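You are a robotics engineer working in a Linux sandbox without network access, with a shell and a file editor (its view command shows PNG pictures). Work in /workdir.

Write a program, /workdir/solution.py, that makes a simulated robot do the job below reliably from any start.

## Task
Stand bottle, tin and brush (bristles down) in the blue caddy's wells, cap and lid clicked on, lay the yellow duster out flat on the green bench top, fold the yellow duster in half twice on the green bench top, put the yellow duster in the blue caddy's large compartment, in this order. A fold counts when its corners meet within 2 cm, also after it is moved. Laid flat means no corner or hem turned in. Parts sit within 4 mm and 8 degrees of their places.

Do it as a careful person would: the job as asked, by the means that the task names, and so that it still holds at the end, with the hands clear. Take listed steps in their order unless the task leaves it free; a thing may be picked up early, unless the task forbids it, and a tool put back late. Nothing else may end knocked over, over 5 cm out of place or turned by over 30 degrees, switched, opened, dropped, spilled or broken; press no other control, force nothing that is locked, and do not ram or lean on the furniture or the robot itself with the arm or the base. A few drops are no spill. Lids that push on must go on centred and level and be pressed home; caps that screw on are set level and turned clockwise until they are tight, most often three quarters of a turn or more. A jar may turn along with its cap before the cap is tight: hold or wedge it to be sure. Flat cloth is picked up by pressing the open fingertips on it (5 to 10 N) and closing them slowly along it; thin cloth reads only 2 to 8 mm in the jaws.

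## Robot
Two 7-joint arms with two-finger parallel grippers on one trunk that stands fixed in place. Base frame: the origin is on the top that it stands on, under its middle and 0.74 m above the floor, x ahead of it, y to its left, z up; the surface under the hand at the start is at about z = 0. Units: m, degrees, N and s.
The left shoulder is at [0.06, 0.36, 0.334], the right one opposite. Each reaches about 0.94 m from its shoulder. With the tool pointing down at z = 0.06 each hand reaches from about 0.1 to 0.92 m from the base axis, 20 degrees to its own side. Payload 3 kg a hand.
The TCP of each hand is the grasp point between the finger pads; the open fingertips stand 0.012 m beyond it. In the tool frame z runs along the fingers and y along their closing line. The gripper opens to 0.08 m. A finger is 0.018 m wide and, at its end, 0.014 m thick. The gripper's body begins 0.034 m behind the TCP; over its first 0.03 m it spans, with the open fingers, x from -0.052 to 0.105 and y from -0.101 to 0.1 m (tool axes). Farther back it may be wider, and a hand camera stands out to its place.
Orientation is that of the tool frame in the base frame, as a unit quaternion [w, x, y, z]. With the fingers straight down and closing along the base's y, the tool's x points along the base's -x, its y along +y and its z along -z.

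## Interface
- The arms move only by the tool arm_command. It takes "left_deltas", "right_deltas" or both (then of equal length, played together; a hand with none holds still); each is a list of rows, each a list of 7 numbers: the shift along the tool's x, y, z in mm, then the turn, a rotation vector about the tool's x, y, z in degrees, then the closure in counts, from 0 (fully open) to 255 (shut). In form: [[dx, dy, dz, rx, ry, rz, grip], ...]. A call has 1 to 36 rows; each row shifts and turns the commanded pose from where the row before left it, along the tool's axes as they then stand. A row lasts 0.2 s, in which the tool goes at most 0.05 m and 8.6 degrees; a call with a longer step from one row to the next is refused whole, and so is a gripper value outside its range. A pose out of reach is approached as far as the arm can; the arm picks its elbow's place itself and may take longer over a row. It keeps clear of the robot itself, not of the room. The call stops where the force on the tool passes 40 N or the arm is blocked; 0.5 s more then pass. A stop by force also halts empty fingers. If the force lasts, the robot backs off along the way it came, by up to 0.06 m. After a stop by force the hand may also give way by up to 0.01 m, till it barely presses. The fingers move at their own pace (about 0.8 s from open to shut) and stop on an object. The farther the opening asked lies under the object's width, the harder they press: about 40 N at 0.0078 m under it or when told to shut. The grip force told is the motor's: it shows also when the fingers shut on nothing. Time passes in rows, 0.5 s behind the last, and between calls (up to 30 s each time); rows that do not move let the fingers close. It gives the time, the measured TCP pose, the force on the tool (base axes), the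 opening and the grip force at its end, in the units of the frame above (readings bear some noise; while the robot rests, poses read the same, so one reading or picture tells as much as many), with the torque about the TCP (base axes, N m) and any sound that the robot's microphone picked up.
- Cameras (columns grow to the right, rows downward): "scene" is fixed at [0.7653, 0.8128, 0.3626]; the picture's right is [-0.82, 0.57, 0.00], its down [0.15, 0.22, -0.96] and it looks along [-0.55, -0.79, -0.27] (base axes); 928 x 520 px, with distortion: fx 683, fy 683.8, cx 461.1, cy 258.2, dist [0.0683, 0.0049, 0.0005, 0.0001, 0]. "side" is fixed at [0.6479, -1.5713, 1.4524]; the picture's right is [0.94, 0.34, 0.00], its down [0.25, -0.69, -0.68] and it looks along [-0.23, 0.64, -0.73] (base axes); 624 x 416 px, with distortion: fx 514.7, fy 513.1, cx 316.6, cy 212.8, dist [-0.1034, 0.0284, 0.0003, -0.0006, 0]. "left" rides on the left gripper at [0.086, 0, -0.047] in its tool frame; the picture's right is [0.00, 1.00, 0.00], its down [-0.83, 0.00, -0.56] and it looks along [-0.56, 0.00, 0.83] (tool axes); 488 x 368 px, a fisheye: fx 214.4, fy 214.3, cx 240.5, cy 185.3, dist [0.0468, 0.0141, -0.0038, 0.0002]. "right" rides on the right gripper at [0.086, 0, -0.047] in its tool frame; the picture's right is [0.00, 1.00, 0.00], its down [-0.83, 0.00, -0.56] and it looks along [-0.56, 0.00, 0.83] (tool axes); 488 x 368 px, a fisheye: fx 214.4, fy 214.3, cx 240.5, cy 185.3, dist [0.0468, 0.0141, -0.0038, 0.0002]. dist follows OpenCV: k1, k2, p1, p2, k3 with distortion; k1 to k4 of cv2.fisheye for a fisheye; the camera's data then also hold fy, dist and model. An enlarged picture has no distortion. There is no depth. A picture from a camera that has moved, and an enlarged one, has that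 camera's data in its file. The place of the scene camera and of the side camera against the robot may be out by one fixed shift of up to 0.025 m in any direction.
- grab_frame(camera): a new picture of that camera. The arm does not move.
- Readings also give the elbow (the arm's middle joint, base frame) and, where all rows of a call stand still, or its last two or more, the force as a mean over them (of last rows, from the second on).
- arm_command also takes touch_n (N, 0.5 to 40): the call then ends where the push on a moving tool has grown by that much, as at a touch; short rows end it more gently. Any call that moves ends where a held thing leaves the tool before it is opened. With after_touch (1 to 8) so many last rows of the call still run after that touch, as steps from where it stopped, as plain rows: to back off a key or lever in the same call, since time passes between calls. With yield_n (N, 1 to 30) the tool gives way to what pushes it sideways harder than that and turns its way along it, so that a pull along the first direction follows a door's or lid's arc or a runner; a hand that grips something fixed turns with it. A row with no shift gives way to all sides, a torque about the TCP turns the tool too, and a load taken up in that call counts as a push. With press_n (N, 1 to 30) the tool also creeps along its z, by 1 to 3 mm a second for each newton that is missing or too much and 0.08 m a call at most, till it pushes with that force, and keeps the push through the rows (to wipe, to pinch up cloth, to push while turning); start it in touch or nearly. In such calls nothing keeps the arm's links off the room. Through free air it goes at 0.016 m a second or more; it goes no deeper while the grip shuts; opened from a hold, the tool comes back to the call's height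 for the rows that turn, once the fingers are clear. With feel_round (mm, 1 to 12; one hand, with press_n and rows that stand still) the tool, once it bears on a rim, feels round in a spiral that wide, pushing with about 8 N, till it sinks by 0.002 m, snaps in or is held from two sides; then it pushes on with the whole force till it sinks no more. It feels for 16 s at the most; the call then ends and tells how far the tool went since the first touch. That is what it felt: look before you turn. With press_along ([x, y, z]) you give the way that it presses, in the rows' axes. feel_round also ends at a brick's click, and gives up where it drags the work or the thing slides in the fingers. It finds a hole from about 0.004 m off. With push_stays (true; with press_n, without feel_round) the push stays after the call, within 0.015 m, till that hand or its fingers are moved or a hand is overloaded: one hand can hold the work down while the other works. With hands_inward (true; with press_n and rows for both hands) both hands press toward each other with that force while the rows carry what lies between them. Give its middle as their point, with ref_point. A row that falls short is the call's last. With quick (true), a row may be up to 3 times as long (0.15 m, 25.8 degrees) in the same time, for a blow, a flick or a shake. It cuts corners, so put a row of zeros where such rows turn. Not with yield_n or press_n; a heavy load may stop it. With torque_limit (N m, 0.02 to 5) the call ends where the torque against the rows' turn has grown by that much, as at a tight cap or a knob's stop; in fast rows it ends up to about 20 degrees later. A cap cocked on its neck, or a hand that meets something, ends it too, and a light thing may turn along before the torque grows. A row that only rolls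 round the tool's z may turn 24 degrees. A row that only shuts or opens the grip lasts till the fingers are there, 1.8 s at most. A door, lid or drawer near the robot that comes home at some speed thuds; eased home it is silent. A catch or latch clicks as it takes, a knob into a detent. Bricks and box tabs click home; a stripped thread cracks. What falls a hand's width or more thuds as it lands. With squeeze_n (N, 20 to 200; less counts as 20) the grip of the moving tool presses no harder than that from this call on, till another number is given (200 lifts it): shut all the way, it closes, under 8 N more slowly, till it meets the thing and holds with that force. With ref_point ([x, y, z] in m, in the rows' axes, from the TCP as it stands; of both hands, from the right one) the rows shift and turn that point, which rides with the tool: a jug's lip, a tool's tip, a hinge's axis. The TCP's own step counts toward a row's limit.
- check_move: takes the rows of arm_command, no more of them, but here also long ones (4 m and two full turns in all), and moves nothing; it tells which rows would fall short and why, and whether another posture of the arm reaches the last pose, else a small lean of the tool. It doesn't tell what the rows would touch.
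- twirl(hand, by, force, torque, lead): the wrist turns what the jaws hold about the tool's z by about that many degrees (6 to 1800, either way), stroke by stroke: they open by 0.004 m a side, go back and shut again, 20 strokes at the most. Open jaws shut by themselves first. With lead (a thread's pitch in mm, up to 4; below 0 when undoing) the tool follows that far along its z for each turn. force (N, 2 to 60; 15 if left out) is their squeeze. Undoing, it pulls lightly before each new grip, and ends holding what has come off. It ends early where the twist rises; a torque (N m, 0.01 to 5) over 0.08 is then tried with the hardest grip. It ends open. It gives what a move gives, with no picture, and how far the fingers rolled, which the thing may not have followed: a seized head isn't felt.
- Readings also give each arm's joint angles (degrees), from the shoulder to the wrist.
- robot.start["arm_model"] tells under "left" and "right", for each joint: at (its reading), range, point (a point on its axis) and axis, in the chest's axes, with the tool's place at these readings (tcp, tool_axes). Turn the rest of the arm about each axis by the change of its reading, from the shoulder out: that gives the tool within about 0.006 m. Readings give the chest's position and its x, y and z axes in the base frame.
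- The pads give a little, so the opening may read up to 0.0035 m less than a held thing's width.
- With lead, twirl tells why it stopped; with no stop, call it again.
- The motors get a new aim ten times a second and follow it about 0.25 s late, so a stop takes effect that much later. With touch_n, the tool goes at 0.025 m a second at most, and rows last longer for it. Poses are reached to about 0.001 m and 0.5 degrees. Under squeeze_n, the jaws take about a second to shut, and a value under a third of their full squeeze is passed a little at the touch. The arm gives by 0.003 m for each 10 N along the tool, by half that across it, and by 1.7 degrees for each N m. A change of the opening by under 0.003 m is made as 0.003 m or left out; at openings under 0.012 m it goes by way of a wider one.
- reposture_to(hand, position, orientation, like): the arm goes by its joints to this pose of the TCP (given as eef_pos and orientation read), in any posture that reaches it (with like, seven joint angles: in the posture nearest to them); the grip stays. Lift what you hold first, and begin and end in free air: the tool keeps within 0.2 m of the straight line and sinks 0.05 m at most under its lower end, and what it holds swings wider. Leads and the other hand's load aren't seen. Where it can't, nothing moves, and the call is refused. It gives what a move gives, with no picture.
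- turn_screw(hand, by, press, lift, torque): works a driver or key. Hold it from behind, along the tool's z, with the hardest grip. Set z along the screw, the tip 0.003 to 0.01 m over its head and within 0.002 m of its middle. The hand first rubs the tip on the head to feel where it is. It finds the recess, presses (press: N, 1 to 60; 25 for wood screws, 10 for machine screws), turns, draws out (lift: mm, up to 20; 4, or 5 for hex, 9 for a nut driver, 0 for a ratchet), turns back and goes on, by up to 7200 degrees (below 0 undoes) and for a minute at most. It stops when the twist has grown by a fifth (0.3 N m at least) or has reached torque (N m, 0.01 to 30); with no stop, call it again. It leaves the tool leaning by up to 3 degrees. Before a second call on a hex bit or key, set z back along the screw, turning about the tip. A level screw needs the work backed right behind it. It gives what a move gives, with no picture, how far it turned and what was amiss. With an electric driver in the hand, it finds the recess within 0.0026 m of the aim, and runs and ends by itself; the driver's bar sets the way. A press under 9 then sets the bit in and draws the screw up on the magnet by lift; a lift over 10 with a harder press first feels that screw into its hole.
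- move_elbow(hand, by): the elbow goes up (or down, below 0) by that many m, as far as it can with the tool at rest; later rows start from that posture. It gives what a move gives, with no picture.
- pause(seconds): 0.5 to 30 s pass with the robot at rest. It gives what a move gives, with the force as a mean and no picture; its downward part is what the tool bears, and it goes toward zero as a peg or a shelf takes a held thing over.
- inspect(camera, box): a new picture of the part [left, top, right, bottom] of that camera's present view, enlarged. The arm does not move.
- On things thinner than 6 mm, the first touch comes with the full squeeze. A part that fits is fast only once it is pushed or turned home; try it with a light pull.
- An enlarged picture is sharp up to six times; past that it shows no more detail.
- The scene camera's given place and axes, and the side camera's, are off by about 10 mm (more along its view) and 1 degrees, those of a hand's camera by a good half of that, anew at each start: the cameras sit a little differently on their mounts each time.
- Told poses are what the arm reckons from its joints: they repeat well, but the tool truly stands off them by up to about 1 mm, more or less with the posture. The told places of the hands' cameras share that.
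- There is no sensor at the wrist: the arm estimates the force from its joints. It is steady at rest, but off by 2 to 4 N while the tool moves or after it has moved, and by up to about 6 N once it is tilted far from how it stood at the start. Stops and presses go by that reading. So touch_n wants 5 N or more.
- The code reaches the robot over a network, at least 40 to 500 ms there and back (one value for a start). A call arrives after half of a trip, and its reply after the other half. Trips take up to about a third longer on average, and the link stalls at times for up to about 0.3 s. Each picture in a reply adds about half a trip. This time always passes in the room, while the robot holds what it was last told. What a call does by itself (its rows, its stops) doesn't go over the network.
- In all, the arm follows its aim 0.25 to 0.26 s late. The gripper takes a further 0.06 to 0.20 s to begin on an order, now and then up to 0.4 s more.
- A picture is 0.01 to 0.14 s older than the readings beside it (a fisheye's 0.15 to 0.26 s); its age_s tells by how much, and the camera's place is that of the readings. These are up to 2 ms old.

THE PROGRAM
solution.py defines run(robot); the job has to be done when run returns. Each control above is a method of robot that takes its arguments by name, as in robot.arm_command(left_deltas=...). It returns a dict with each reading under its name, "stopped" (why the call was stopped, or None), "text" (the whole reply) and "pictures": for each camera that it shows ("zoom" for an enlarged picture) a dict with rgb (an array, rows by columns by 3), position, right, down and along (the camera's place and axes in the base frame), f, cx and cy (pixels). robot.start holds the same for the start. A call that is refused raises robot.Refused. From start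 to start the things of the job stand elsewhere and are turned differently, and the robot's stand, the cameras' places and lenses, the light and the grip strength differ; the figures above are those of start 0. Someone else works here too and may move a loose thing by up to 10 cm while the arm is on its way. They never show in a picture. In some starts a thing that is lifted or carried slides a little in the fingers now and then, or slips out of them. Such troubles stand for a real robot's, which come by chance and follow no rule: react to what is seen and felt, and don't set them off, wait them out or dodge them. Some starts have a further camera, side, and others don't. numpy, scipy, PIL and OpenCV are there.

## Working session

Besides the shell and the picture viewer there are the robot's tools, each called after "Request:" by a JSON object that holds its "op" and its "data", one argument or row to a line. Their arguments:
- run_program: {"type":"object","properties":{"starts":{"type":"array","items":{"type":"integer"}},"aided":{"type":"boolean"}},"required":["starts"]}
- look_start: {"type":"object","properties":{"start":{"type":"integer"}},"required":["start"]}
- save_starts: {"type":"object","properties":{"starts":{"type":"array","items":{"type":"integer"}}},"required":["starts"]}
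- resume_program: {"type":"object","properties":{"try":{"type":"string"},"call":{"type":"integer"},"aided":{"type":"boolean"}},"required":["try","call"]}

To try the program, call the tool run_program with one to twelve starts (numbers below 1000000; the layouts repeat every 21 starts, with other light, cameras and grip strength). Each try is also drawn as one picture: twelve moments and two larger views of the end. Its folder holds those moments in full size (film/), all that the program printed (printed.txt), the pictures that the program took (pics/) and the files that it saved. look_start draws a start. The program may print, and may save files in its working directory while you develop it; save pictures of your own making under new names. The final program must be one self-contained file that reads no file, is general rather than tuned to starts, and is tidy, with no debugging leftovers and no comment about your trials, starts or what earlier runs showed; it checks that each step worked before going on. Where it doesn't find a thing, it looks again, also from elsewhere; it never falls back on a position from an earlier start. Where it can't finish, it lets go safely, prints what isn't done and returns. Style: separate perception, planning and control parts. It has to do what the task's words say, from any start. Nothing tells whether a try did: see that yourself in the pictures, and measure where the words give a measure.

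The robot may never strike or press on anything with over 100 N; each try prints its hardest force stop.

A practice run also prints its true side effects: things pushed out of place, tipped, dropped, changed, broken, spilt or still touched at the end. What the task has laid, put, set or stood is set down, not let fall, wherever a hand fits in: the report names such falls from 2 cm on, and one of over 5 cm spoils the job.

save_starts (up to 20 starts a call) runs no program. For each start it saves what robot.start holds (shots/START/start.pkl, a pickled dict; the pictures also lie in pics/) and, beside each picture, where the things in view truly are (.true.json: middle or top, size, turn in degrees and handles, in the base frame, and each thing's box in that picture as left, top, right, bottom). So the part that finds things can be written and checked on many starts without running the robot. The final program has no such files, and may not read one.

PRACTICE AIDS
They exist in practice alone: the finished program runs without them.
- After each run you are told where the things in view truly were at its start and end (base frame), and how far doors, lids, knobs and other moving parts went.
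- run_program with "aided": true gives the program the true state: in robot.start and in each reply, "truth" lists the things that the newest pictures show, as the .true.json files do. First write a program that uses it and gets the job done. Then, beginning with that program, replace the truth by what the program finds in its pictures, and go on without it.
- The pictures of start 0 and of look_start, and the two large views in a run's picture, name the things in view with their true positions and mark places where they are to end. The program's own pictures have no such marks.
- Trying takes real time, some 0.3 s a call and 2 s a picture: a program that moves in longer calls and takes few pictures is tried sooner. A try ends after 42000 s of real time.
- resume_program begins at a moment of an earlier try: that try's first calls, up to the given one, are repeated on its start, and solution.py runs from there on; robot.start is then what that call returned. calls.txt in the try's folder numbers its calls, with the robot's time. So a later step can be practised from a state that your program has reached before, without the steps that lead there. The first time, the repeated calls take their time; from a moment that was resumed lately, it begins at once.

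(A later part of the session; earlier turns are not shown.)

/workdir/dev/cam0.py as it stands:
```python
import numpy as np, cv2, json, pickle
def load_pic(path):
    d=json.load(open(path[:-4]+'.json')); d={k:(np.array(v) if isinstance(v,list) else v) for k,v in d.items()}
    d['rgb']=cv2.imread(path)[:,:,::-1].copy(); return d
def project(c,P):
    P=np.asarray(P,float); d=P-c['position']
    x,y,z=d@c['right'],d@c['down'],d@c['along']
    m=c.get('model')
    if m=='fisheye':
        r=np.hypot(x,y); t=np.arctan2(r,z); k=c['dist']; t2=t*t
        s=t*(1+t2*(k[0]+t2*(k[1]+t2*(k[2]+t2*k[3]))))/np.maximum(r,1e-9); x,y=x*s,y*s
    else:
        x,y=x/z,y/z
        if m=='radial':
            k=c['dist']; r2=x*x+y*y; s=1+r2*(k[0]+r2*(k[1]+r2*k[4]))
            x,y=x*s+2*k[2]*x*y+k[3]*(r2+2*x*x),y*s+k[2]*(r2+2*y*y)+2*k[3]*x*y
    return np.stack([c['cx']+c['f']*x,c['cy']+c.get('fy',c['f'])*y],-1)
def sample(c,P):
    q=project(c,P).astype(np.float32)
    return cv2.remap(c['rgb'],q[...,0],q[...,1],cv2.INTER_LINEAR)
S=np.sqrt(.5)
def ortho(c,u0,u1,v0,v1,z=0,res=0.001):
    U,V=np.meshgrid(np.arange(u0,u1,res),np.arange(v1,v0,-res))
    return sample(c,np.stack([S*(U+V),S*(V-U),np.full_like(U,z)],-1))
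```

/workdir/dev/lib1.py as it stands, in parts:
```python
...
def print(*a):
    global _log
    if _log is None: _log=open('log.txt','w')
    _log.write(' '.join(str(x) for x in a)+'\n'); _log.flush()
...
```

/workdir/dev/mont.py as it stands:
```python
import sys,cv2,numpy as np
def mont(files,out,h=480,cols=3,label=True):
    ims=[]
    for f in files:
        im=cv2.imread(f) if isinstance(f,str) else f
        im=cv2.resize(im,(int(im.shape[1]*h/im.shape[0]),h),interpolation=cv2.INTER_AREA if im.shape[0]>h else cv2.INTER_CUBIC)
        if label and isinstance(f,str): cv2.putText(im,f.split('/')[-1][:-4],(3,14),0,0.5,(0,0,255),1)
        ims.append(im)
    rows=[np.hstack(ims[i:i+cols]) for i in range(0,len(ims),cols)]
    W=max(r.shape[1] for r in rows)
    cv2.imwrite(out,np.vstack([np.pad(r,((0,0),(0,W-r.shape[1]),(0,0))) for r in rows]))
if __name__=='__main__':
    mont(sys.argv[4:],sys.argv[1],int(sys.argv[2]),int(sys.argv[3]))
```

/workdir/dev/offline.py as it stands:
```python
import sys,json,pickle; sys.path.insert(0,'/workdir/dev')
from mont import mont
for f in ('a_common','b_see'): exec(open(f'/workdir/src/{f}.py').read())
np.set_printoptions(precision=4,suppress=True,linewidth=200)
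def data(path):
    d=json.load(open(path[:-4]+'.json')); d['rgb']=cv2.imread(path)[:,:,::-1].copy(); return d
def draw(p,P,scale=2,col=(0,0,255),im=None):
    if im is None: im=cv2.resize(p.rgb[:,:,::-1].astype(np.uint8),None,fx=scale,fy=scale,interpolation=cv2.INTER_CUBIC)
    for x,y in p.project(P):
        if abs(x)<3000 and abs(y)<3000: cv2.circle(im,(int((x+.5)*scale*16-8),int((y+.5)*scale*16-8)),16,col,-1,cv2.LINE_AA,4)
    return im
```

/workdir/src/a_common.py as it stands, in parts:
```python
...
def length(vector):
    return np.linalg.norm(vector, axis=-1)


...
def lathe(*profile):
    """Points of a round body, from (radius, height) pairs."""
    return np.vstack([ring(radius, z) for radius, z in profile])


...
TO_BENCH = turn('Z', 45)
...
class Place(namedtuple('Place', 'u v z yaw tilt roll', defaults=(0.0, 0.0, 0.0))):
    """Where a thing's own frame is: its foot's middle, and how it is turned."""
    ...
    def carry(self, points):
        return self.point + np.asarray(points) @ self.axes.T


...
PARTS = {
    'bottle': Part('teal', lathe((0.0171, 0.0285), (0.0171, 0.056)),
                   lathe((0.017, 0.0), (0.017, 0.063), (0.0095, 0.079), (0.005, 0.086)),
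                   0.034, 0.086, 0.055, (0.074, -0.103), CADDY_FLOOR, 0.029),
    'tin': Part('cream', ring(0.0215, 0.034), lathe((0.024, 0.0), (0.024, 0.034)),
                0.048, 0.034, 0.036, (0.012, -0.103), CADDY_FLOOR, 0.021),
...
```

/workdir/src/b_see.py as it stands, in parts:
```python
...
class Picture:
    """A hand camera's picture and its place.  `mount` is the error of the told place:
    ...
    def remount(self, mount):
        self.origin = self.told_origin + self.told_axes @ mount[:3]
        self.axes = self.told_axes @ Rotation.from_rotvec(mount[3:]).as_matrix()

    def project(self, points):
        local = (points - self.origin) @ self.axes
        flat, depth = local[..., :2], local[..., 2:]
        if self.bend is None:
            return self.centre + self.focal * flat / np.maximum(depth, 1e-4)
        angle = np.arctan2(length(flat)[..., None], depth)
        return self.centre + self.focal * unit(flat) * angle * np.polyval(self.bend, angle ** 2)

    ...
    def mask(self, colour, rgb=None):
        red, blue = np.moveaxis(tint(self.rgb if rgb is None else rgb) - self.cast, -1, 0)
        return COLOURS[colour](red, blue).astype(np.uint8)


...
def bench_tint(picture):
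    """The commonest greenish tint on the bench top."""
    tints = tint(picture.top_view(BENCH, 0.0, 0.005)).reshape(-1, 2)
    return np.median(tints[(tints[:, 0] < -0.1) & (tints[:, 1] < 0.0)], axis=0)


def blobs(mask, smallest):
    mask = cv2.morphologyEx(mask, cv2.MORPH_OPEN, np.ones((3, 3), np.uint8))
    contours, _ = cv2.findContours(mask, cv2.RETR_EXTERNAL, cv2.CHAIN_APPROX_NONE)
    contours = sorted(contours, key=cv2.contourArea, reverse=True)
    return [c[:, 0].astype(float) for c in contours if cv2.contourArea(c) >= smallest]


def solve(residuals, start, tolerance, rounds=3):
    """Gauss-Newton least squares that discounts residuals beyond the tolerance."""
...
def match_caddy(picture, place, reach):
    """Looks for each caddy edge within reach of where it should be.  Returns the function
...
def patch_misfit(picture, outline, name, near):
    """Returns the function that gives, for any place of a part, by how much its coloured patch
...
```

View /workdir/my/m1.png

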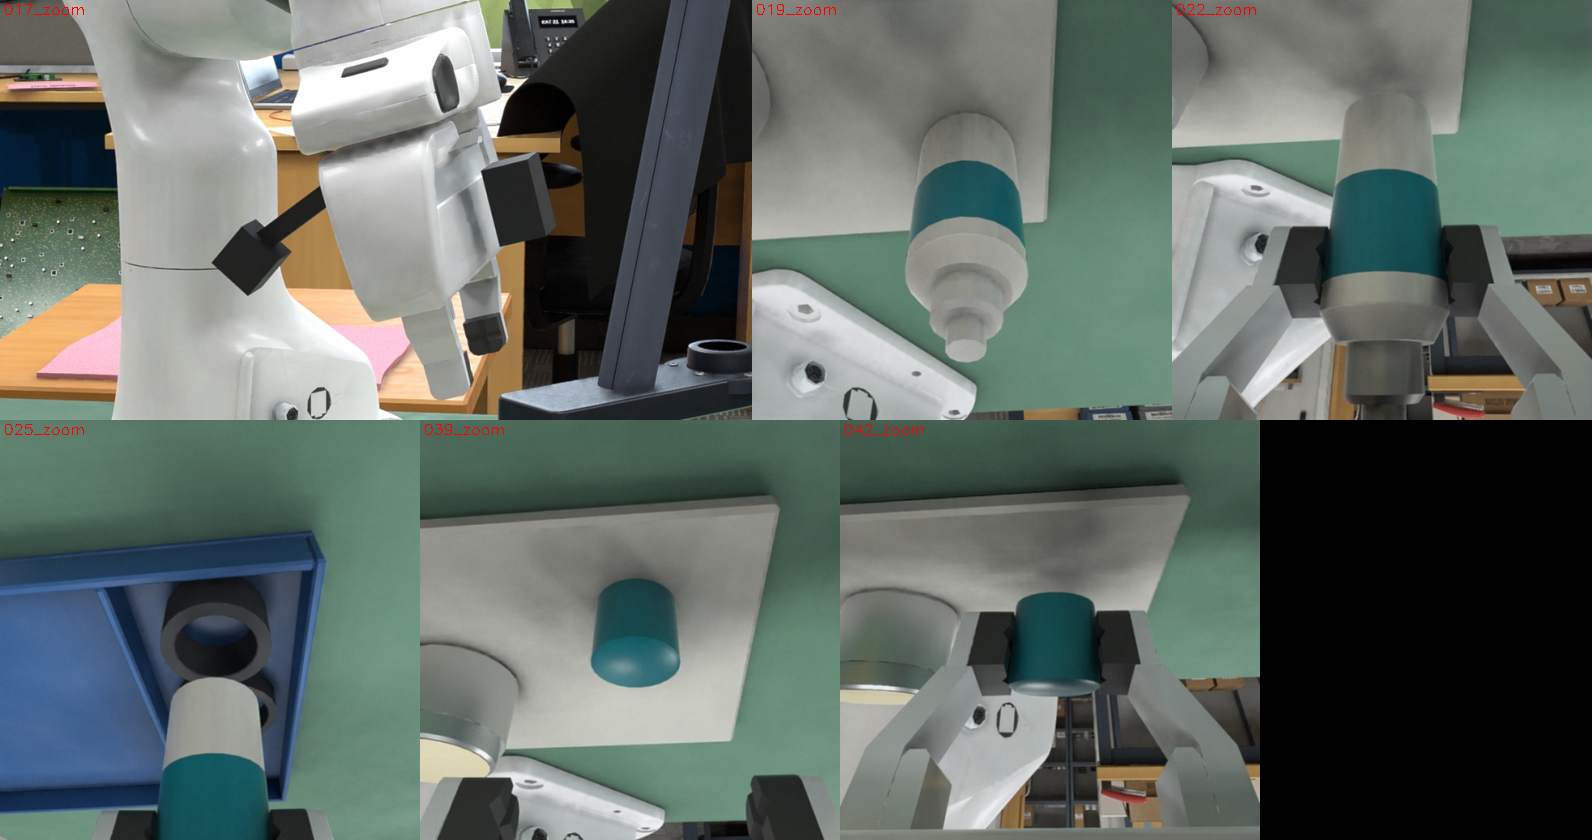

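```bash
cd /workdir; grep -n "in hand\|seen\|T tin\|T lid\|inspect" runs/026_start0/log.txt | sed -n 1,80p | cut -c1-150; grep -n "^\[" runs/026_start3/log.txt; cat runs/026_start0/pics/019_zoom.json; ls runs/026_start3/pics/*zoom.png
```

```text
3:      T tin [-0.0474  0.227   0.025 ] yaw 134.0 tilt 0
4:      T lid [-0.0467  0.3069  0.014 ] yaw 134.0 tilt 0
14:  #6 inspect
17:  #9 inspect
20:  #12 inspect
23:  #14 inspect
25:  #16 inspect
26:seen bottle ((-0.0809, 0.1402, 0.0080, 0.0000, 0.0000, 0.0000), 0.0021) [ 3.2888 -1.9516]
29:  #18 inspect
30:in hand bottle [ -2.7577   0.495  -12.3   ]
33:  #20 inspect
36:in hand bottle [ -2.7577  -0.495  -12.9   ]
43:  #23 inspect
53:  #27 inspect
56:  #29 inspect
60:  #32 inspect
61:seen cap ((-0.0161, 0.1522, 0.0080, 0.0000, 0.0000, 0.0000), 0.0007) [-3.4185  0.915 ]
64:  #34 inspect
65:in hand cap [-2.1213  0.7071 -4.5   ]
68:  #36 inspect
70:in hand cap [-2.2627  0.2828 -4.4   ]
81:  #40 inspect
94:  #45 inspect
107:  #50 inspect
121:  #55 inspect
126:  #58 inspect
130:  #61 inspect
131:seen tin ((-0.0519, 0.2276, 0.0080, 0.0000, 0.0000, 0.0000), 0.0001) [-4.5219  0.6135]
133:      T tin [-0.0474  0.227   0.041 ] yaw 134.0 tilt 0
134:  #63 inspect
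135:in hand tin [ -2.9698   0.4243 -18.6   ]
137:      T tin [0.635  0.1358 0.066 ] yaw -41.0 tilt 0
138:  #65 inspect
139:      T tin [0.6357 0.1365 0.065 ] yaw -41.0 tilt 0
141:in hand tin [  4.2426   0.1414 -18.9   ]
143:      T tin [0.635  0.1372 0.042 ] yaw -41.0 tilt 1
146:      T tin [0.6343 0.1365 0.021 ] yaw -41.0 tilt 0
148:  #68 inspect
150:  #70 inspect
154:  #73 inspect
155:seen lid ((-0.0499, 0.3076, 0.0080, 0.0000, 0.0000, 0.0000), 0.0007) [-3.1832  0.6721]
157:      T lid [-0.0467  0.3069  0.03  ] yaw 134.0 tilt 0
159:  #75 inspect
160:in hand lid [-2.8991  0.495  -9.    ]
162:      T lid [0.6357 0.1393 0.071 ] yaw -40.0 tilt 0
163:  #77 inspect
165:in hand lid [ 3.3941 -0.2828 -9.1   ]
167:      T lid [0.6357 0.1365 0.049 ] yaw -41.0 tilt 0
170:      T lid [0.6357 0.1365 0.042 ] yaw -40.0 tilt 10
174:      T tin [0.635  0.1372 0.021 ] yaw -41.0 tilt 0
175:      T lid [0.635  0.1372 0.036 ] yaw -40.0 tilt 0
177:  #81 inspect
179:      T lid [0.635  0.1372 0.037 ] yaw -40.0 tilt 0
180:  #83 inspect
21:[ 0.0038  0.0003 -0.021   0.0019 -0.0024 -0.0091] (0.6198, 0.2398, 0.0000, -0.1703, 0.0000, 0.0000) 0.00021190240153095676
{"position": [0.1029, 0.0877, 0.1623], "right": [-0.7665, -0.6423, -0.0035], "down": [-0.4211, 0.4985, 0.7577], "along": [-0.485, 0.5823, -0.6526], "f": 541.9, "cx": 258.2, "cy": 346.6, "age_s": 0.18}runs/026_start3/pics/007_zoom.png
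runs/026_start3/pics/011_zoom.png
runs/026_start3/pics/014_zoom.png
runs/026_start3/pics/017_zoom.png
runs/026_start3/pics/019_zoom.png
runs/026_start3/pics/022_zoom.png
runs/026_start3/pics/025_zoom.png
runs/026_start3/pics/028_zoom.png
runs/026_start3/pics/033_zoom.png
runs/026_start3/pics/038_zoom.png
runs/026_start3/pics/040_zoom.png
runs/026_start3/pics/044_zoom.png
runs/026_start3/pics/046_zoom.png
runs/026_start3/pics/049_zoom.png
runs/026_start3/pics/054_zoom.png
runs/026_start3/pics/060_zoom.png
runs/026_start3/pics/066_zoom.png
runs/026_start3/pics/072_zoom.png
runs/026_start3/pics/075_zoom.png
runs/026_start3/pics/079_zoom.png
runs/026_start3/pics/082_zoom.png
runs/026_start3/pics/085_zoom.png
runs/026_start3/pics/088_zoom.png
runs/026_start3/pics/091_zoom.png
runs/026_start3/pics/095_zoom.png
runs/026_start3/pics/097_zoom.png
runs/026_start3/pics/100_zoom.png
runs/026_start3/pics/104_zoom.png
runs/026_start3/pics/107_zoom.png
```

```bash
cd /workdir; cat > dev/a8.py <<'EOF'
from offline import *
M=np.array([ 0.0027,-0.001,0.0008,-0.0015,0.003,0.0088])
R='runs/026_start0/pics/'
items=[('019','bottle',(-.0841,.1421,.008)),('022','bottle',(-.0834,.1428,.023)),('039','cap',(-.0127,.1513,.008)),('042','cap',(-.012,.152,.023)),('071','tin',(-.0474,.227,.008)),('087','lid',(-.0467,.3069,.008))]
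ims=[]
for n,name,p in items:
    P=Picture(data(R+n+'_zoom.png'),M)
    im=draw(P,Place(*p).carry(PARTS[name].hull)[::2])
    im=draw(P,Place(*p).carry(PARTS[name].patch)[::2],col=(0,255,255),im=im)
    cv2.imwrite(f'my/o{n}.png',im); ims.append(f'my/o{n}.png')
    print(n,P.rgb.shape,P.focal)
import os; os.system('python3 dev/mont.py my/m1.png 620 3 '+' '.join(ims))
EOF
cd dev && sed -i 's#^R=.*#R="/workdir/runs/026_start0/pics/"#' a8.py && cd .. && PYTHONPATH=$PYTHONPATH:dev python3 dev/a8.py
```

```text
019 (488, 488, 3) [541.9 541.9]
022 (488, 488, 3) [377.1 377.1]
039 (488, 488, 3) [466. 466.]
042 (488, 488, 3) [345.8 345.8]
071 (488, 488, 3) [366.7 366.7]
087 (488, 488, 3) [484.5 484.5]
```

View /workdir/my/m1.png

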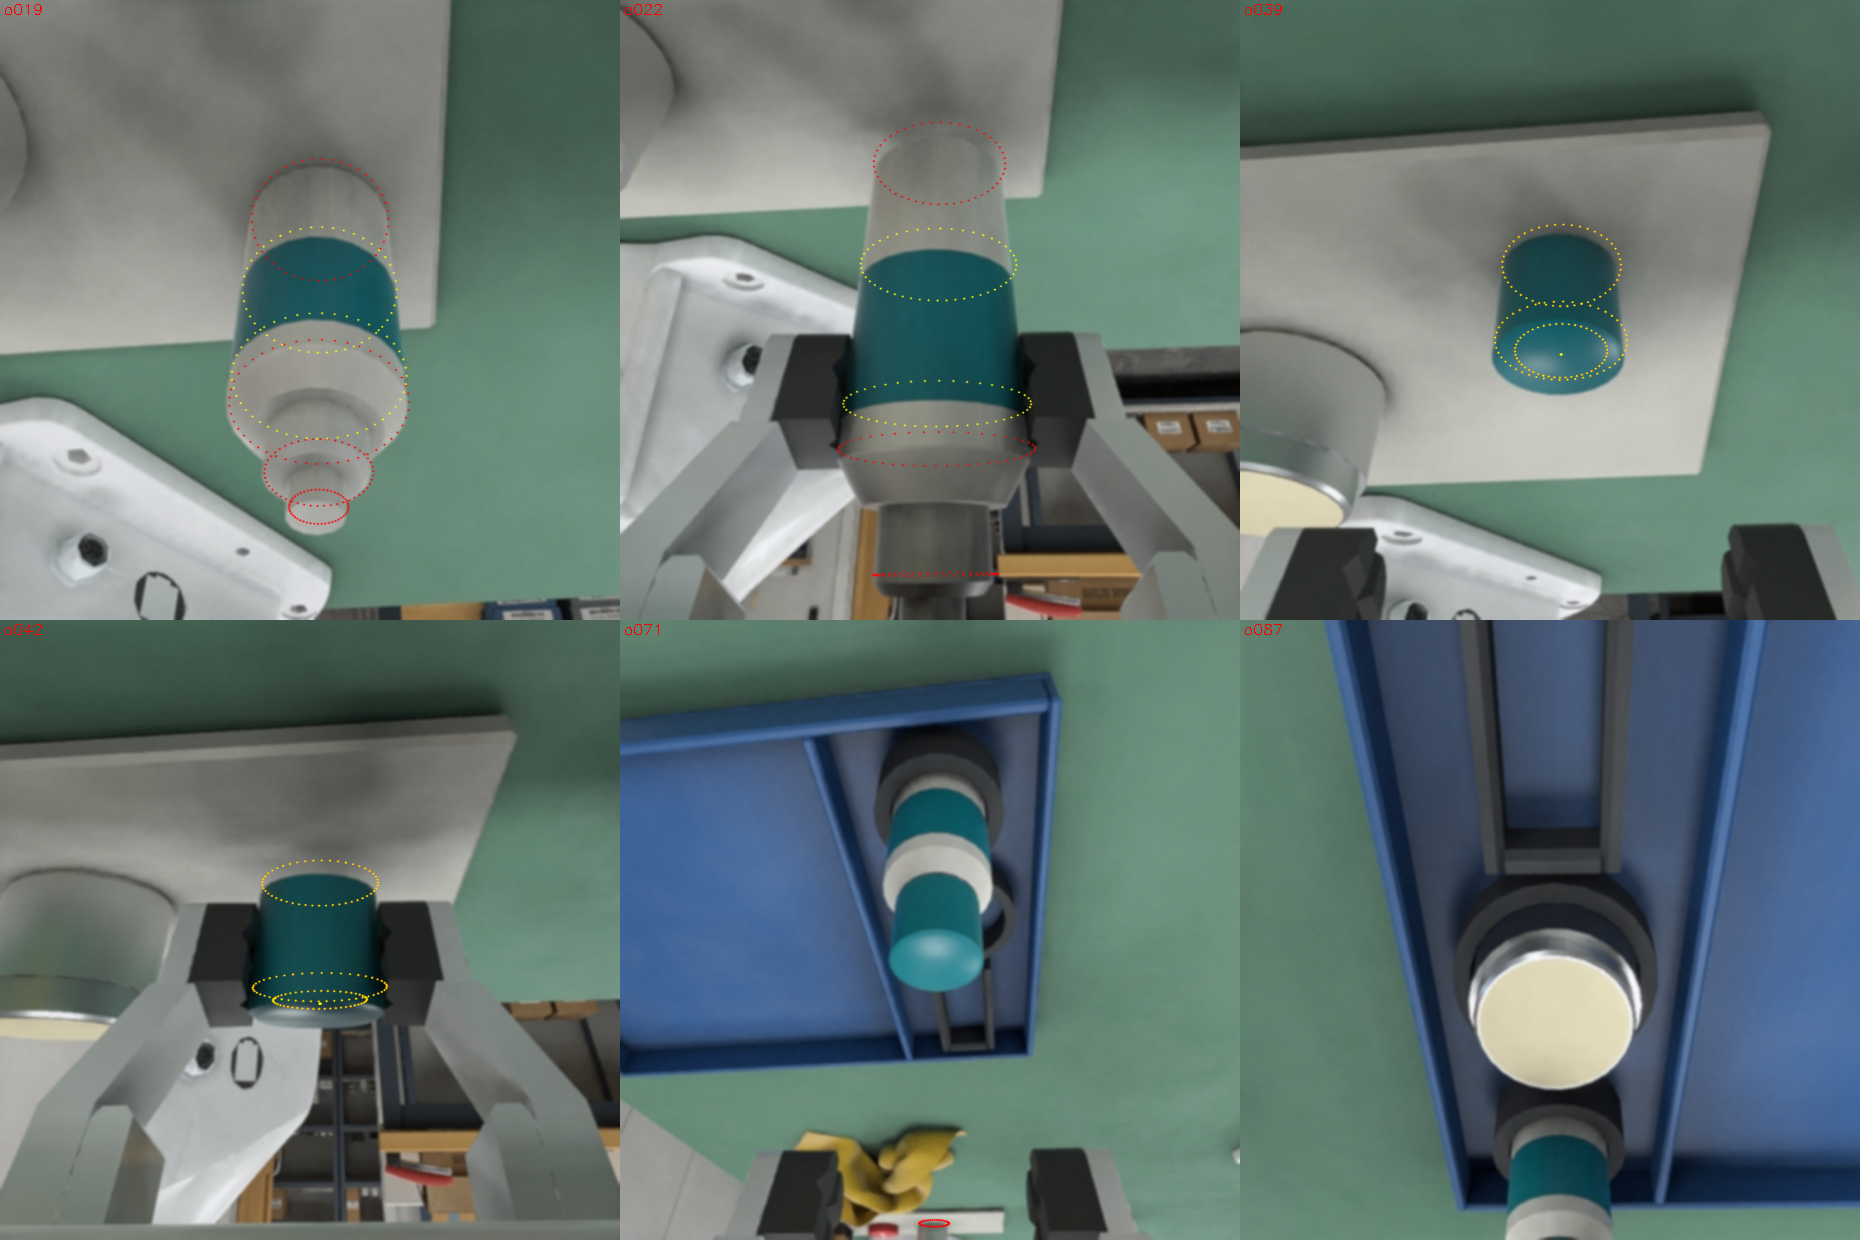

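```bash
cd /workdir; python3 -c "
import pickle,numpy as np
np.set_printoptions(precision=4,suppress=True)
print(pickle.load(open('my/M3.pkl','rb'))); print(pickle.load(open('my/cal.pkl','rb')))"; cat dev/fit0.py | head -70; ls runs/023_start0/pics/*.png
```

```text
{0: array([ 0.003 , -0.0017,  0.0001, -0.0023,  0.0054,  0.0061]), 4: array([-0.0026,  0.0027, -0.0089,  0.0034, -0.0038, -0.0022])}
{0: (array([ 0.0024, -0.0016,  0.0003, -0.001 ,  0.006 ,  0.0046]), array([-0.2888, -0.1498], dtype=float32)), 4: (array([-0.002 ,  0.0031, -0.0087,  0.0056, -0.0041, -0.0042]), array([-0.2786, -0.1492], dtype=float32))}
import sys; sys.path.insert(0,'/workdir/dev')
from cam0 import *
from scipy.optimize import least_squares
from scipy.spatial.transform import Rotation as Rot
from scipy.ndimage import gaussian_filter1d
np.set_printoptions(precision=4,suppress=True,linewidth=200)
B=np.array([[S,-S,0],[S,S,0],[0,0,1]])  # base -> uv
def tobench(c):
    c=dict(c); c['pos']=B@c['position']; c['A']=B@np.stack([c['right'],c['down'],c['along']],1); return c
def corr(c,m):
    d=dict(c); A=c['A']@Rot.from_rotvec(m[3:]).as_matrix()
    d['position']=c['pos']+c['A']@m[:3]; d['right'],d['down'],d['along']=A.T; return d
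def circle(cx,cy,r,z,n=48,sign=1):
    a=np.arange(n)*2*np.pi/n; N=np.stack([np.cos(a),np.sin(a),0*a],1)
    return np.array([cx,cy,z])+r*N, sign*N
def rect(cx,cy,a,b,z,step=0.005,sign=1,m=0.006):
    P=[];N=[]
    for ax,h,l,n in((0,a,b,2),(1,b,a,2)):
        for s in(-1,1):
            t=np.linspace(-l+m,l-m,20 if max(a,b)>0.05 else 8)
            p=np.zeros((len(t),3)); p[:,ax]=s*h; p[:,1-ax]=t; nn=np.zeros_like(p); nn[:,ax]=s*sign
            P.append(p+[cx,cy,z]);N.append(nn)
    return np.vstack(P),np.vstack(N)
def find(c,P,N,reach,feat=None):
    T=np.cross(N,[0,0,1.]); q=project(c,P); t=project(c,P+1e-4*T)-q; t/=np.linalg.norm(t,axis=1,keepdims=True)
    n=np.stack([t[:,1],-t[:,0]],1); o=project(c,P+1e-4*N)-q; sc=(o*n).sum(1)/1e-4; n*=np.sign(sc)[:,None]; sc=abs(sc)
    R=np.maximum(reach*sc,2.5); s=np.linspace(-1,1,41)
    g=q[:,None]+n[:,None]*(R[:,None]*s)[...,None]
    im=c.setdefault('fl',cv2.GaussianBlur(c['rgb'].astype(np.float32),(0,0),0.8))
    pr=0
    for k in(-1.5,0,1.5):
        h=(g+k*t[:,None]).astype(np.float32)
        pr=pr+(cv2.remap(im,(h[...,0]+0.7*n[:,None,0]).astype(np.float32),(h[...,1]+0.7*n[:,None,1]).astype(np.float32),cv2.INTER_CUBIC)-cv2.remap(im,(h[...,0]-0.7*n[:,None,0]).astype(np.float32),(h[...,1]-0.7*n[:,None,1]).astype(np.float32),cv2.INTER_CUBIC))/3
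    e=np.linalg.norm(pr,axis=2) if feat is None else np.maximum((pr*feat[:,None]).sum(2),0)
    i=np.argmax(e*np.exp(-0.5*s**2),1); ii=np.clip(i,1,39); r=np.arange(len(i))
    a,b_,d=e[r,ii-1],e[r,ii],e[r,ii+1]; f=np.clip((a-d)/(2*np.minimum(a-2*b_+d,-1e-6)),-1,1)
    H,W=im.shape[:2]
    ok=(i==ii)&(b_>2.5)&(g[...,0].min(1)>2)&(g[...,0].max(1)<W-3)&(g[...,1].min(1)>2)&(g[...,1].max(1)<H-3)&((P-c['position'])@c['along']>0.02)
    return q+n*(R*(s[ii]+f*0.05))[:,None],n,ok,sc
def draw(c,P,scale=2,col=(0,0,255)):
    im=cv2.resize(c['rgb'][:,:,::-1],None,fx=scale,fy=scale,interpolation=cv2.INTER_CUBIC)
    for x,y in project(c,P):
        if abs(x)<3000 and abs(y)<3000: cv2.circle(im,(int((x+.5)*scale*16-8),int((y+.5)*scale*16-8)),16,col,-1,cv2.LINE_AA,4)
    return im
class Sol: pass
def gn(res,x,soft=0.3,it=4):
    x=np.array(x,float)
    for _ in range(it):
        r=res(x); J=np.stack([(res(x+1e-6*e)-r)/1e-6 for e in np.eye(len(x))],1); w=1/(1+(r/soft)**2)
        x=x-np.linalg.solve(J.T@(J*w[:,None])+1e2*np.eye(len(x)),J.T@(w*r))
    s=Sol(); s.x=x; s.fun=res(x); return s
runs/023_start0/pics/000_left.png
runs/023_start0/pics/000_right.png
runs/023_start0/pics/000_scene.png
runs/023_start0/pics/000_side.png
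runs/023_start0/pics/002_right.png
runs/023_start0/pics/003_zoom.png
runs/023_start0/pics/006_right.png
runs/023_start0/pics/007_zoom.png
runs/023_start0/pics/009_right.png
runs/023_start0/pics/010_zoom.png
runs/023_start0/pics/013_right.png
runs/023_start0/pics/014_zoom.png
runs/023_start0/pics/016_right.png
runs/023_start0/pics/017_zoom.png
runs/023_start0/pics/020_right.png
runs/023_start0/pics/021_zoom.png
runs/023_start0/pics/023_right.png
runs/023_start0/pics/024_zoom.png
runs/023_start0/pics/027_right.png
runs/023_start0/pics/028_zoom.png
runs/023_start0/pics/030_right.png
runs/023_start0/pics/031_zoom.png
runs/023_start0/pics/034_right.png
runs/023_start0/pics/035_zoom.png
runs/023_start0/pics/037_right.png
runs/023_start0/pics/038_zoom.png
runs/023_start0/pics/040_right.png
runs/023_start0/pics/041_zoom.png
runs/023_start0/pics/044_right.png
runs/023_start0/pics/045_zoom.png
runs/023_start0/pics/047_right.png
runs/023_start0/pics/048_zoom.png
```

```bash
cd /workdir
grep -n "inspect\|grab" runs/026_start0/calls.txt | head -40; grep -n "inspect\|grab" runs/026_start3/calls.txt | head -40;  grep "T bottle\|T cap\|T tin\|T lid\|inspect\|seen" runs/026_start3/log.txt | cut -c1-100 | head -90
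```

```text
3:3 5.4 s grab_frame
5:5 8.5 s grab_frame
6:6 8.8 s inspect
8:8 11.4 s grab_frame
9:9 11.8 s inspect
11:11 14.3 s grab_frame
12:12 14.7 s inspect
14:14 18.5 s inspect
16:16 21.6 s inspect
18:18 25.4 s inspect
20:20 30.7 s inspect
23:23 33.6 s inspect
27:27 38.4 s inspect
29:29 40.7 s inspect
32:32 45.6 s inspect
34:34 48.8 s inspect
36:36 53.9 s inspect
40:40 58.9 s inspect
45:45 64.8 s inspect
50:50 70.7 s inspect
55:55 76.3 s inspect
58:58 79.4 s inspect
61:61 84.5 s inspect
63:63 87.7 s inspect
65:65 95.2 s inspect
68:68 98.8 s inspect
70:70 101.1 s inspect
73:73 107.2 s inspect
75:75 110.4 s inspect
77:77 117.7 s inspect
81:81 122.2 s inspect
83:83 124.5 s inspect
3:3 5.1 s grab_frame
5:5 8.2 s grab_frame
6:6 8.6 s inspect
8:8 11.1 s grab_frame
9:9 11.5 s inspect
11:11 14.0 s grab_frame
12:12 14.4 s inspect
14:14 17.8 s inspect
16:16 21.6 s inspect
18:18 25.0 s inspect
20:20 30.3 s inspect
23:23 33.2 s inspect
27:27 37.0 s inspect
31:31 41.6 s inspect
33:33 44.0 s inspect
36:36 50.0 s inspect
38:38 51.5 s inspect
40:40 56.9 s inspect
44:44 62.5 s inspect
49:49 68.6 s inspect
54:54 73.8 s inspect
59:59 79.0 s inspect
62:62 82.4 s inspect
65:65 88.7 s inspect
67:67 92.6 s inspect
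69:69 100.2 s inspect
72:72 103.8 s inspect
74:74 106.1 s inspect
77:77 113.1 s inspect
79:79 116.0 s inspect
81:81 123.4 s inspect
85:85 128.1 s inspect
87:87 130.4 s inspect
      T bottle [-0.0969  0.1181  0.051 ] yaw 131.0 tilt 0
      T cap [-0.0255  0.123   0.02  ] yaw 131.0 tilt 0
      T tin [-0.0559  0.2001  0.025 ] yaw 131.0 tilt 0
      T lid [-0.0509  0.28    0.014 ] yaw 131.0 tilt 0
  #6 inspect
  #9 inspect
  #12 inspect
  #14 inspect
  #16 inspect
seen bottle ((-0.0942, 0.1163, 0.0080, 0.0000, 0.0000, 0.0000), 0.0020) [ 2.704  -1.7789]
      T bottle [-0.0969  0.1181  0.066 ] yaw 131.0 tilt 0
  #18 inspect
      T bottle [0.6894 0.1336 0.096 ] yaw 131.0 tilt 0
  #20 inspect
      T bottle [0.6979 0.1379 0.076 ] yaw 131.0 tilt 0
      T bottle [0.6979 0.1379 0.069 ] yaw 131.0 tilt 0
  #23 inspect
      T bottle [0.6979 0.1379 0.076 ] yaw 131.0 tilt 1
      T bottle [0.6972 0.1372 0.076 ] yaw 131.0 tilt 0
      T bottle [0.6965 0.1379 0.069 ] yaw 131.0 tilt 1
  #27 inspect
      T bottle [0.6965 0.1379 0.076 ] yaw 131.0 tilt 1
      T bottle [0.6958 0.1372 0.077 ] yaw 131.0 tilt 1
      T bottle [0.6951 0.1379 0.047 ] yaw 132.0 tilt 0
  #31 inspect
  #33 inspect
  #36 inspect
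seen cap ((-0.0293, 0.1237, 0.0080, 0.0000, 0.0000, 0.0000), 0.0006) [-3.8069  0.7087]
  #38 inspect
  #40 inspect
  #44 inspect
  #49 inspect
  #54 inspect
  #59 inspect
  #62 inspect
      T tin [-0.0898  0.152   0.025 ] yaw 132.0 tilt 0
  #65 inspect
seen tin ((-0.0965, 0.1510, 0.0080, 0.0000, 0.0000, 0.0000), 0.0010) [-6.6859 -1.0495]
      T tin [-0.0898  0.152   0.04  ] yaw 132.0 tilt 0
  #67 inspect
      T tin [0.6343 0.1336 0.063 ] yaw -43.0 tilt 0
  #69 inspect
      T tin [0.635  0.1372 0.042 ] yaw -43.0 tilt 0
      T bottle [0.7    0.1386 0.047 ] yaw 132.0 tilt 0
      T tin [0.6364 0.1372 0.021 ] yaw -43.0 tilt 0
  #72 inspect
      T bottle [0.6993 0.1379 0.047 ] yaw 132.0 tilt 0
  #74 inspect
  #77 inspect
seen lid ((-0.0533, 0.2806, 0.0080, 0.0000, 0.0000, 0.0000), 0.0006) [-2.3738  0.5459]
      T lid [-0.0516  0.2807  0.025 ] yaw 134.0 tilt 1
  #79 inspect
      T lid [0.6357 0.1393 0.062 ] yaw -40.0 tilt 0
  #81 inspect
      T lid [0.635  0.1372 0.049 ] yaw -41.0 tilt 0
      T lid [0.6357 0.1379 0.038 ] yaw -40.0 tilt 0
      T tin [0.6357 0.1379 0.021 ] yaw -43.0 tilt 0
      T lid [0.6357 0.1379 0.036 ] yaw -40.0 tilt 0
  #85 inspect
      T lid [0.6357 0.1379 0.037 ] yaw -40.0 tilt 0
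  #87 inspect
```

```bash
cd /workdir; cat > dev/a9.py <<'EOF'
from offline import *
import glob
def picof(run,call):
    # k-th picture call -> k-th picture file
    calls=[int(l.split()[0]) for l in open(run+'/calls.txt') if 'inspect' in l or 'grab' in l]
    files=[f for f in sorted(glob.glob(run+'/pics/*.png')) if '/000_' not in f]
    return files[calls.index(call)]
S={0:dict(M=[0.0027,-0.001,0.0008,-0.0015,0.003,0.0088],parts=[(32,'cap',(-.0127,.1513)),(61,'tin',(-.0474,.227)),(73,'lid',(-.0467,.3069))],b=(16,(-.0841,.1421))),
   3:dict(M=[0.0038,0.0003,-0.021,0.0019,-0.0024,-0.0091],parts=[(36,'cap',(-.0255,.123)),(65,'tin',(-.0898,.152)),(77,'lid',(-.0509,.28))],b=(16,(-.0969,.1181)))}
if __name__=='__main__':
  PARTS['cap']=PARTS['cap']._replace(patch=lathe((.013,0),(.013,.0228)))
  for k,s in S.items():
    run=f'runs/026_start{k}'; M=np.array(s['M'])
    P=[Picture(data(picof(run,c)),M) for c in (3,5,6,8,9,11,12)]; cast=bench_tint(P[0])
    Q=[Picture(data(picof(run,c)),M,cast) for c,_,_ in s['parts']]
    c=Place(.6201,.2397,0,0)
    for p,cc in zip(P,(3,5,6,8,9,11,12)):
        # per picture: free caddy z
        v=np.array([.6201,.2397,0,0])
        for reach in (.003,.002,.001):
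            m=match_caddy(p,Place(*v),reach); v=solve(lambda f:m(Place(*f)),v,.3*reach)
        print(k,cc,np.round((v-[.6201,.2397,0,0])*[1000,1000,1000,1],2),len(m(c)),np.median(abs(m(Place(*v))))*1000)
    for q,(cc,name,uv) in zip(Q,s['parts']):
        pl=Place(*uv,.008); o=min(blobs(q.mask(PARTS[name].colour),500),key=lambda o:length(o.mean(0)-q.project(pl.point)))
        m=patch_misfit(q,o,name,pl); v=solve(lambda f:m(Place(*f)),pl[:3],.001,5)
        print(name,'free z',np.round((v-pl.point)*1000,2),np.abs(m(Place(*v))).mean()*1000)
EOF
python3 dev/a9.py
```

```text
0 3 [-0.18  1.01  0.88 -0.46] 250 0.6862075372522972
0 5 [ 0.19  0.91  0.21 -0.34] 212 0.1993120610793318
0 6 [ 0.61  1.18 -0.25 -0.27] 177 0.089039909826639
0 8 [ 0.67  0.91 -0.25 -0.3 ] 218 0.14053848154841014
0 9 [ 0.01  1.13 -0.14 -0.15] 197 0.09458874866987411
0 11 [ 0.53  1.25 -0.13 -0.25] 205 0.12504593809748327
0 12 [-0.08  0.81 -0.13 -0.12] 179 0.09259342541441219
cap free z [-3.25  0.89 -0.66] 0.1282822016414798
tin free z [-4.57  0.57 -0.12] 0.06984831216611158
lid free z [-0.69  0.39  2.69] 0.07800877442802856
3 3 [-1.11  0.35  1.46 -0.09] 255 0.7464733552206647
3 5 [-0.89 -0.16  0.36 -0.11] 215 0.19488067840379766
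3 6 [-0.2   0.22  0.15 -0.14] 181 0.10116283437762336
3 8 [-0.02  0.   -0.2  -0.22] 217 0.1472104915135922
3 9 [-0.61  0.24 -0.02 -0.05] 199 0.09050792948838092
3 11 [ 0.35  0.24 -0.36 -0.48] 207 0.12455589146254535
3 12 [-0.71  0.02 -0.29 -0.05] 179 0.09833775148335559
cap free z [-4.02  0.73 -1.18] 0.11738929488422603
tin free z [-13.4   -1.93  -3.93] 0.6835399217326149
lid free z [-0.17  0.24  2.35] 0.08111207468031628
```

```bash
cd /workdir; cat > dev/a10.py <<'EOF'
from a9 import *
import os
ims=[]
for k,s in S.items():
    run=f'runs/026_start{k}'; M=np.array(s['M'])
    st=pickle.load(open(f'shots/{k}/start.pkl','rb'))
    w,x,y,z=st['right_orientation']; A=TO_BENCH@Rotation.from_quat([x,y,z,w]).as_matrix(); t=TO_BENCH@st['right_eef_pos']
    L=Picture(st['pictures']['right'],np.zeros(6)); off=(L.origin-t)@A; att=A.T@L.axes
    print(off,att)
    for c,gap in ((3,.08),(18,.0325),(11,.08)):
        P=Picture(data(picof(run,c)),M)
        A2=P.told_axes@att.T; t2=P.told_origin-A2@off
        pts=np.array([[x,sy*(gap/2+yy),z] for x in(.009,-.009) for sy in(1,-1) for yy in np.linspace(0,.014,8) for z in (.012,-.006)])
        sc=2 if c==18 else 4
        im=draw(P,t2+pts@A2.T,scale=sc)
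        if c!=18: im=im[150*4:290*4,110*4:380*4]
        else: im=im[400:900]
        cv2.imwrite(f'my/o{k}_{c}.png',im); ims.append(f'my/o{k}_{c}.png')
os.system('python3 dev/mont.py my/m1.png 400 2 '+' '.join(ims))
EOF
python3 dev/a10.py
```

```text
[ 0.0851  0.0005 -0.0474] [[-0.0015 -0.8275 -0.5613]
 [ 1.     -0.0006 -0.0016]
 [ 0.001  -0.5613  0.8275]]
[ 0.0831  0.0002 -0.0424] [[ 0.0008 -0.827  -0.5621]
 [ 1.      0.0009  0.    ]
 [ 0.0005 -0.5621  0.827 ]]
```

View /workdir/my/m1.png

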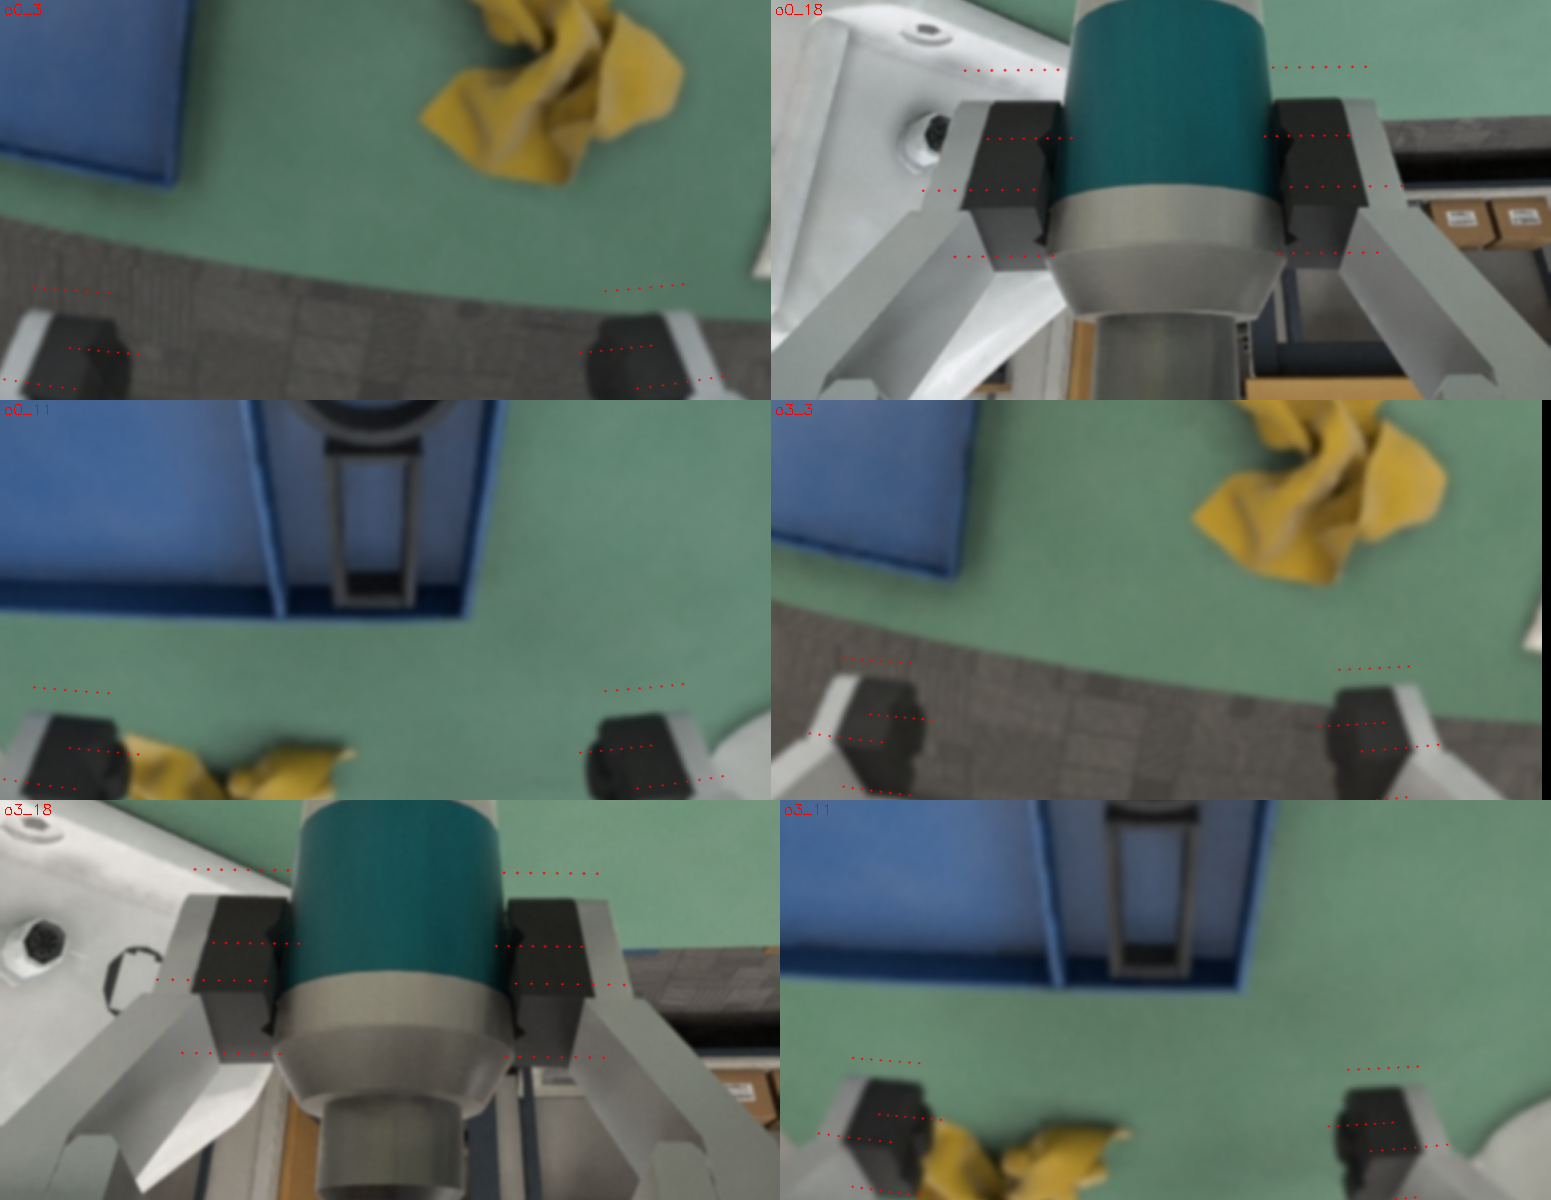

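```bash
cd /workdir; cat > dev/a11.py <<'EOF'
from a9 import *
PARTS['cap']=PARTS['cap']._replace(patch=lathe((.013,0),(.013,.0228)))
for k,s in S.items():
    run=f'runs/026_start{k}'; M=np.array(s['M'])
    P=[Picture(data(picof(run,c)),M) for c in (3,5,6,8,9,11,12)]; cast=bench_tint(P[0])
    parts=[x for x in s['parts'] if x[1]=='cap' or (x[1]=='tin' and k==0)]
    Q=[Picture(data(picof(run,c)),M,cast) for c,_,_ in parts]
    O=[min(blobs(q.mask(PARTS[n].colour),500),key=lambda o:length(o.mean(0)-q.project(np.r_[uv,.02]))) for q,(c,n,uv) in zip(Q,parts)]
    for sel,label in (([0,1,2,3,4,5,6],'all'),([1,3,5],'fish'),([2,4,6],'zoom')):
      for W in (0,3):
        v=np.r_[M,.6201,.2397,0]
        def app(f):
            for p in P+Q: p.remount(f[:6])
            return Place(f[6],f[7],0,f[8])
        for reach in (.002,.002,.0015,.001,.001):
            ms=[match_caddy(P[i],app(v),reach) for i in sel]
            def pm():
                return [patch_misfit(q,o,n,Place(*uv,.008))(Place(*uv,.008)) for q,o,(c,n,uv) in zip(Q,O,parts)]
            def res(f):
                pl=app(f); return np.concatenate([m(pl) for m in ms]+[W*x for x in pm()])
            v=solve(res,v,.001 if W else .3*reach)
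        pl=app(v); print(k,label,W,np.round(v[:6]*1000,1),np.round(v[6:],4),[round(np.median(abs(m(pl)))*1000,2) for m in ms],[round(abs(x).mean()*1000,2) for x in pm()])
EOF
python3 dev/a11.py
```

```text
0 all 0 [ 2.6 -0.9  0.8 -1.5  3.1  8.7] [ 0.6204  0.2408 -0.2402] [np.float64(0.74), np.float64(0.27), np.float64(0.1), np.float64(0.22), np.float64(0.15), np.float64(0.15), np.float64(0.14)] [np.float64(1.18), np.float64(1.82)]
0 all 3 [ 3.1 -1.4  0.9 -3.5  0.3 10.7] [ 0.6208  0.2408 -0.4413] [np.float64(0.84), np.float64(0.21), np.float64(0.16), np.float64(0.21), np.float64(0.18), np.float64(0.19), np.float64(0.14)] [np.float64(1.01), np.float64(1.64)]
0 fish 0 [  9.9  -0.7   1.3  -2.8 -48.1  63.4] [ 0.628   0.2415 -4.595 ] [np.float64(0.18), np.float64(0.14), np.float64(0.14)] [np.float64(1.17), np.float64(1.92)]
0 fish 3 [ 1.9 -2.1  1.  -6.4 11.8 -2.6] [0.6191 0.2405 0.5402] [np.float64(0.23), np.float64(0.22), np.float64(0.21)] [np.float64(0.81), np.float64(1.47)]
0 zoom 0 [ 3.2 -0.4  0.5  1.3 -1.2 12.1] [ 0.6208  0.2408 -0.4711] [np.float64(0.08), np.float64(0.08), np.float64(0.1)] [np.float64(1.27), np.float64(1.93)]
0 zoom 3 [ 12.5  -2.6   1.7 -11.6 -70.   89.4] [ 0.6312  0.2416 -6.4261] [np.float64(0.2), np.float64(0.22), np.float64(0.2)] [np.float64(0.51), np.float64(1.16)]
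3 all 0 [  3.8   0.3 -21.    1.9  -2.5  -9.2] [ 0.6198  0.2398 -0.1656] [np.float64(0.81), np.float64(0.26), np.float64(0.11), np.float64(0.17), np.float64(0.15), np.float64(0.22), np.float64(0.12)] [np.float64(1.18)]
3 all 3 [  4.    0.  -21.    0.8  -3.9  -7.1] [ 0.6201  0.2398 -0.3158] [np.float64(0.81), np.float64(0.26), np.float64(0.11), np.float64(0.16), np.float64(0.15), np.float64(0.25), np.float64(0.13)] [np.float64(1.1)]
3 fish 0 [ -4.5   0.1 -20.8  -0.5  53.9 -72.6] [0.6115 0.2396 4.572 ] [np.float64(0.17), np.float64(0.15), np.float64(0.15)] [np.float64(1.23)]
3 fish 3 [ -0.7  -0.5 -20.9  -1.8  28.8 -45.5] [0.6152 0.2397 2.4886] [np.float64(0.21), np.float64(0.14), np.float64(0.2)] [np.float64(1.03)]
3 zoom 0 [  6.5   0.6 -21.1   3.5 -20.4   8.6] [ 0.6222  0.2397 -1.5038] [np.float64(0.1), np.float64(0.1), np.float64(0.09)] [np.float64(1.17)]
3 zoom 3 [  8.9  -1.1 -20.5  -4.3 -36.5  26.6] [ 0.6247  0.2396 -2.9242] [np.float64(0.12), np.float64(0.17), np.float64(0.19)] [np.float64(0.69)]
```

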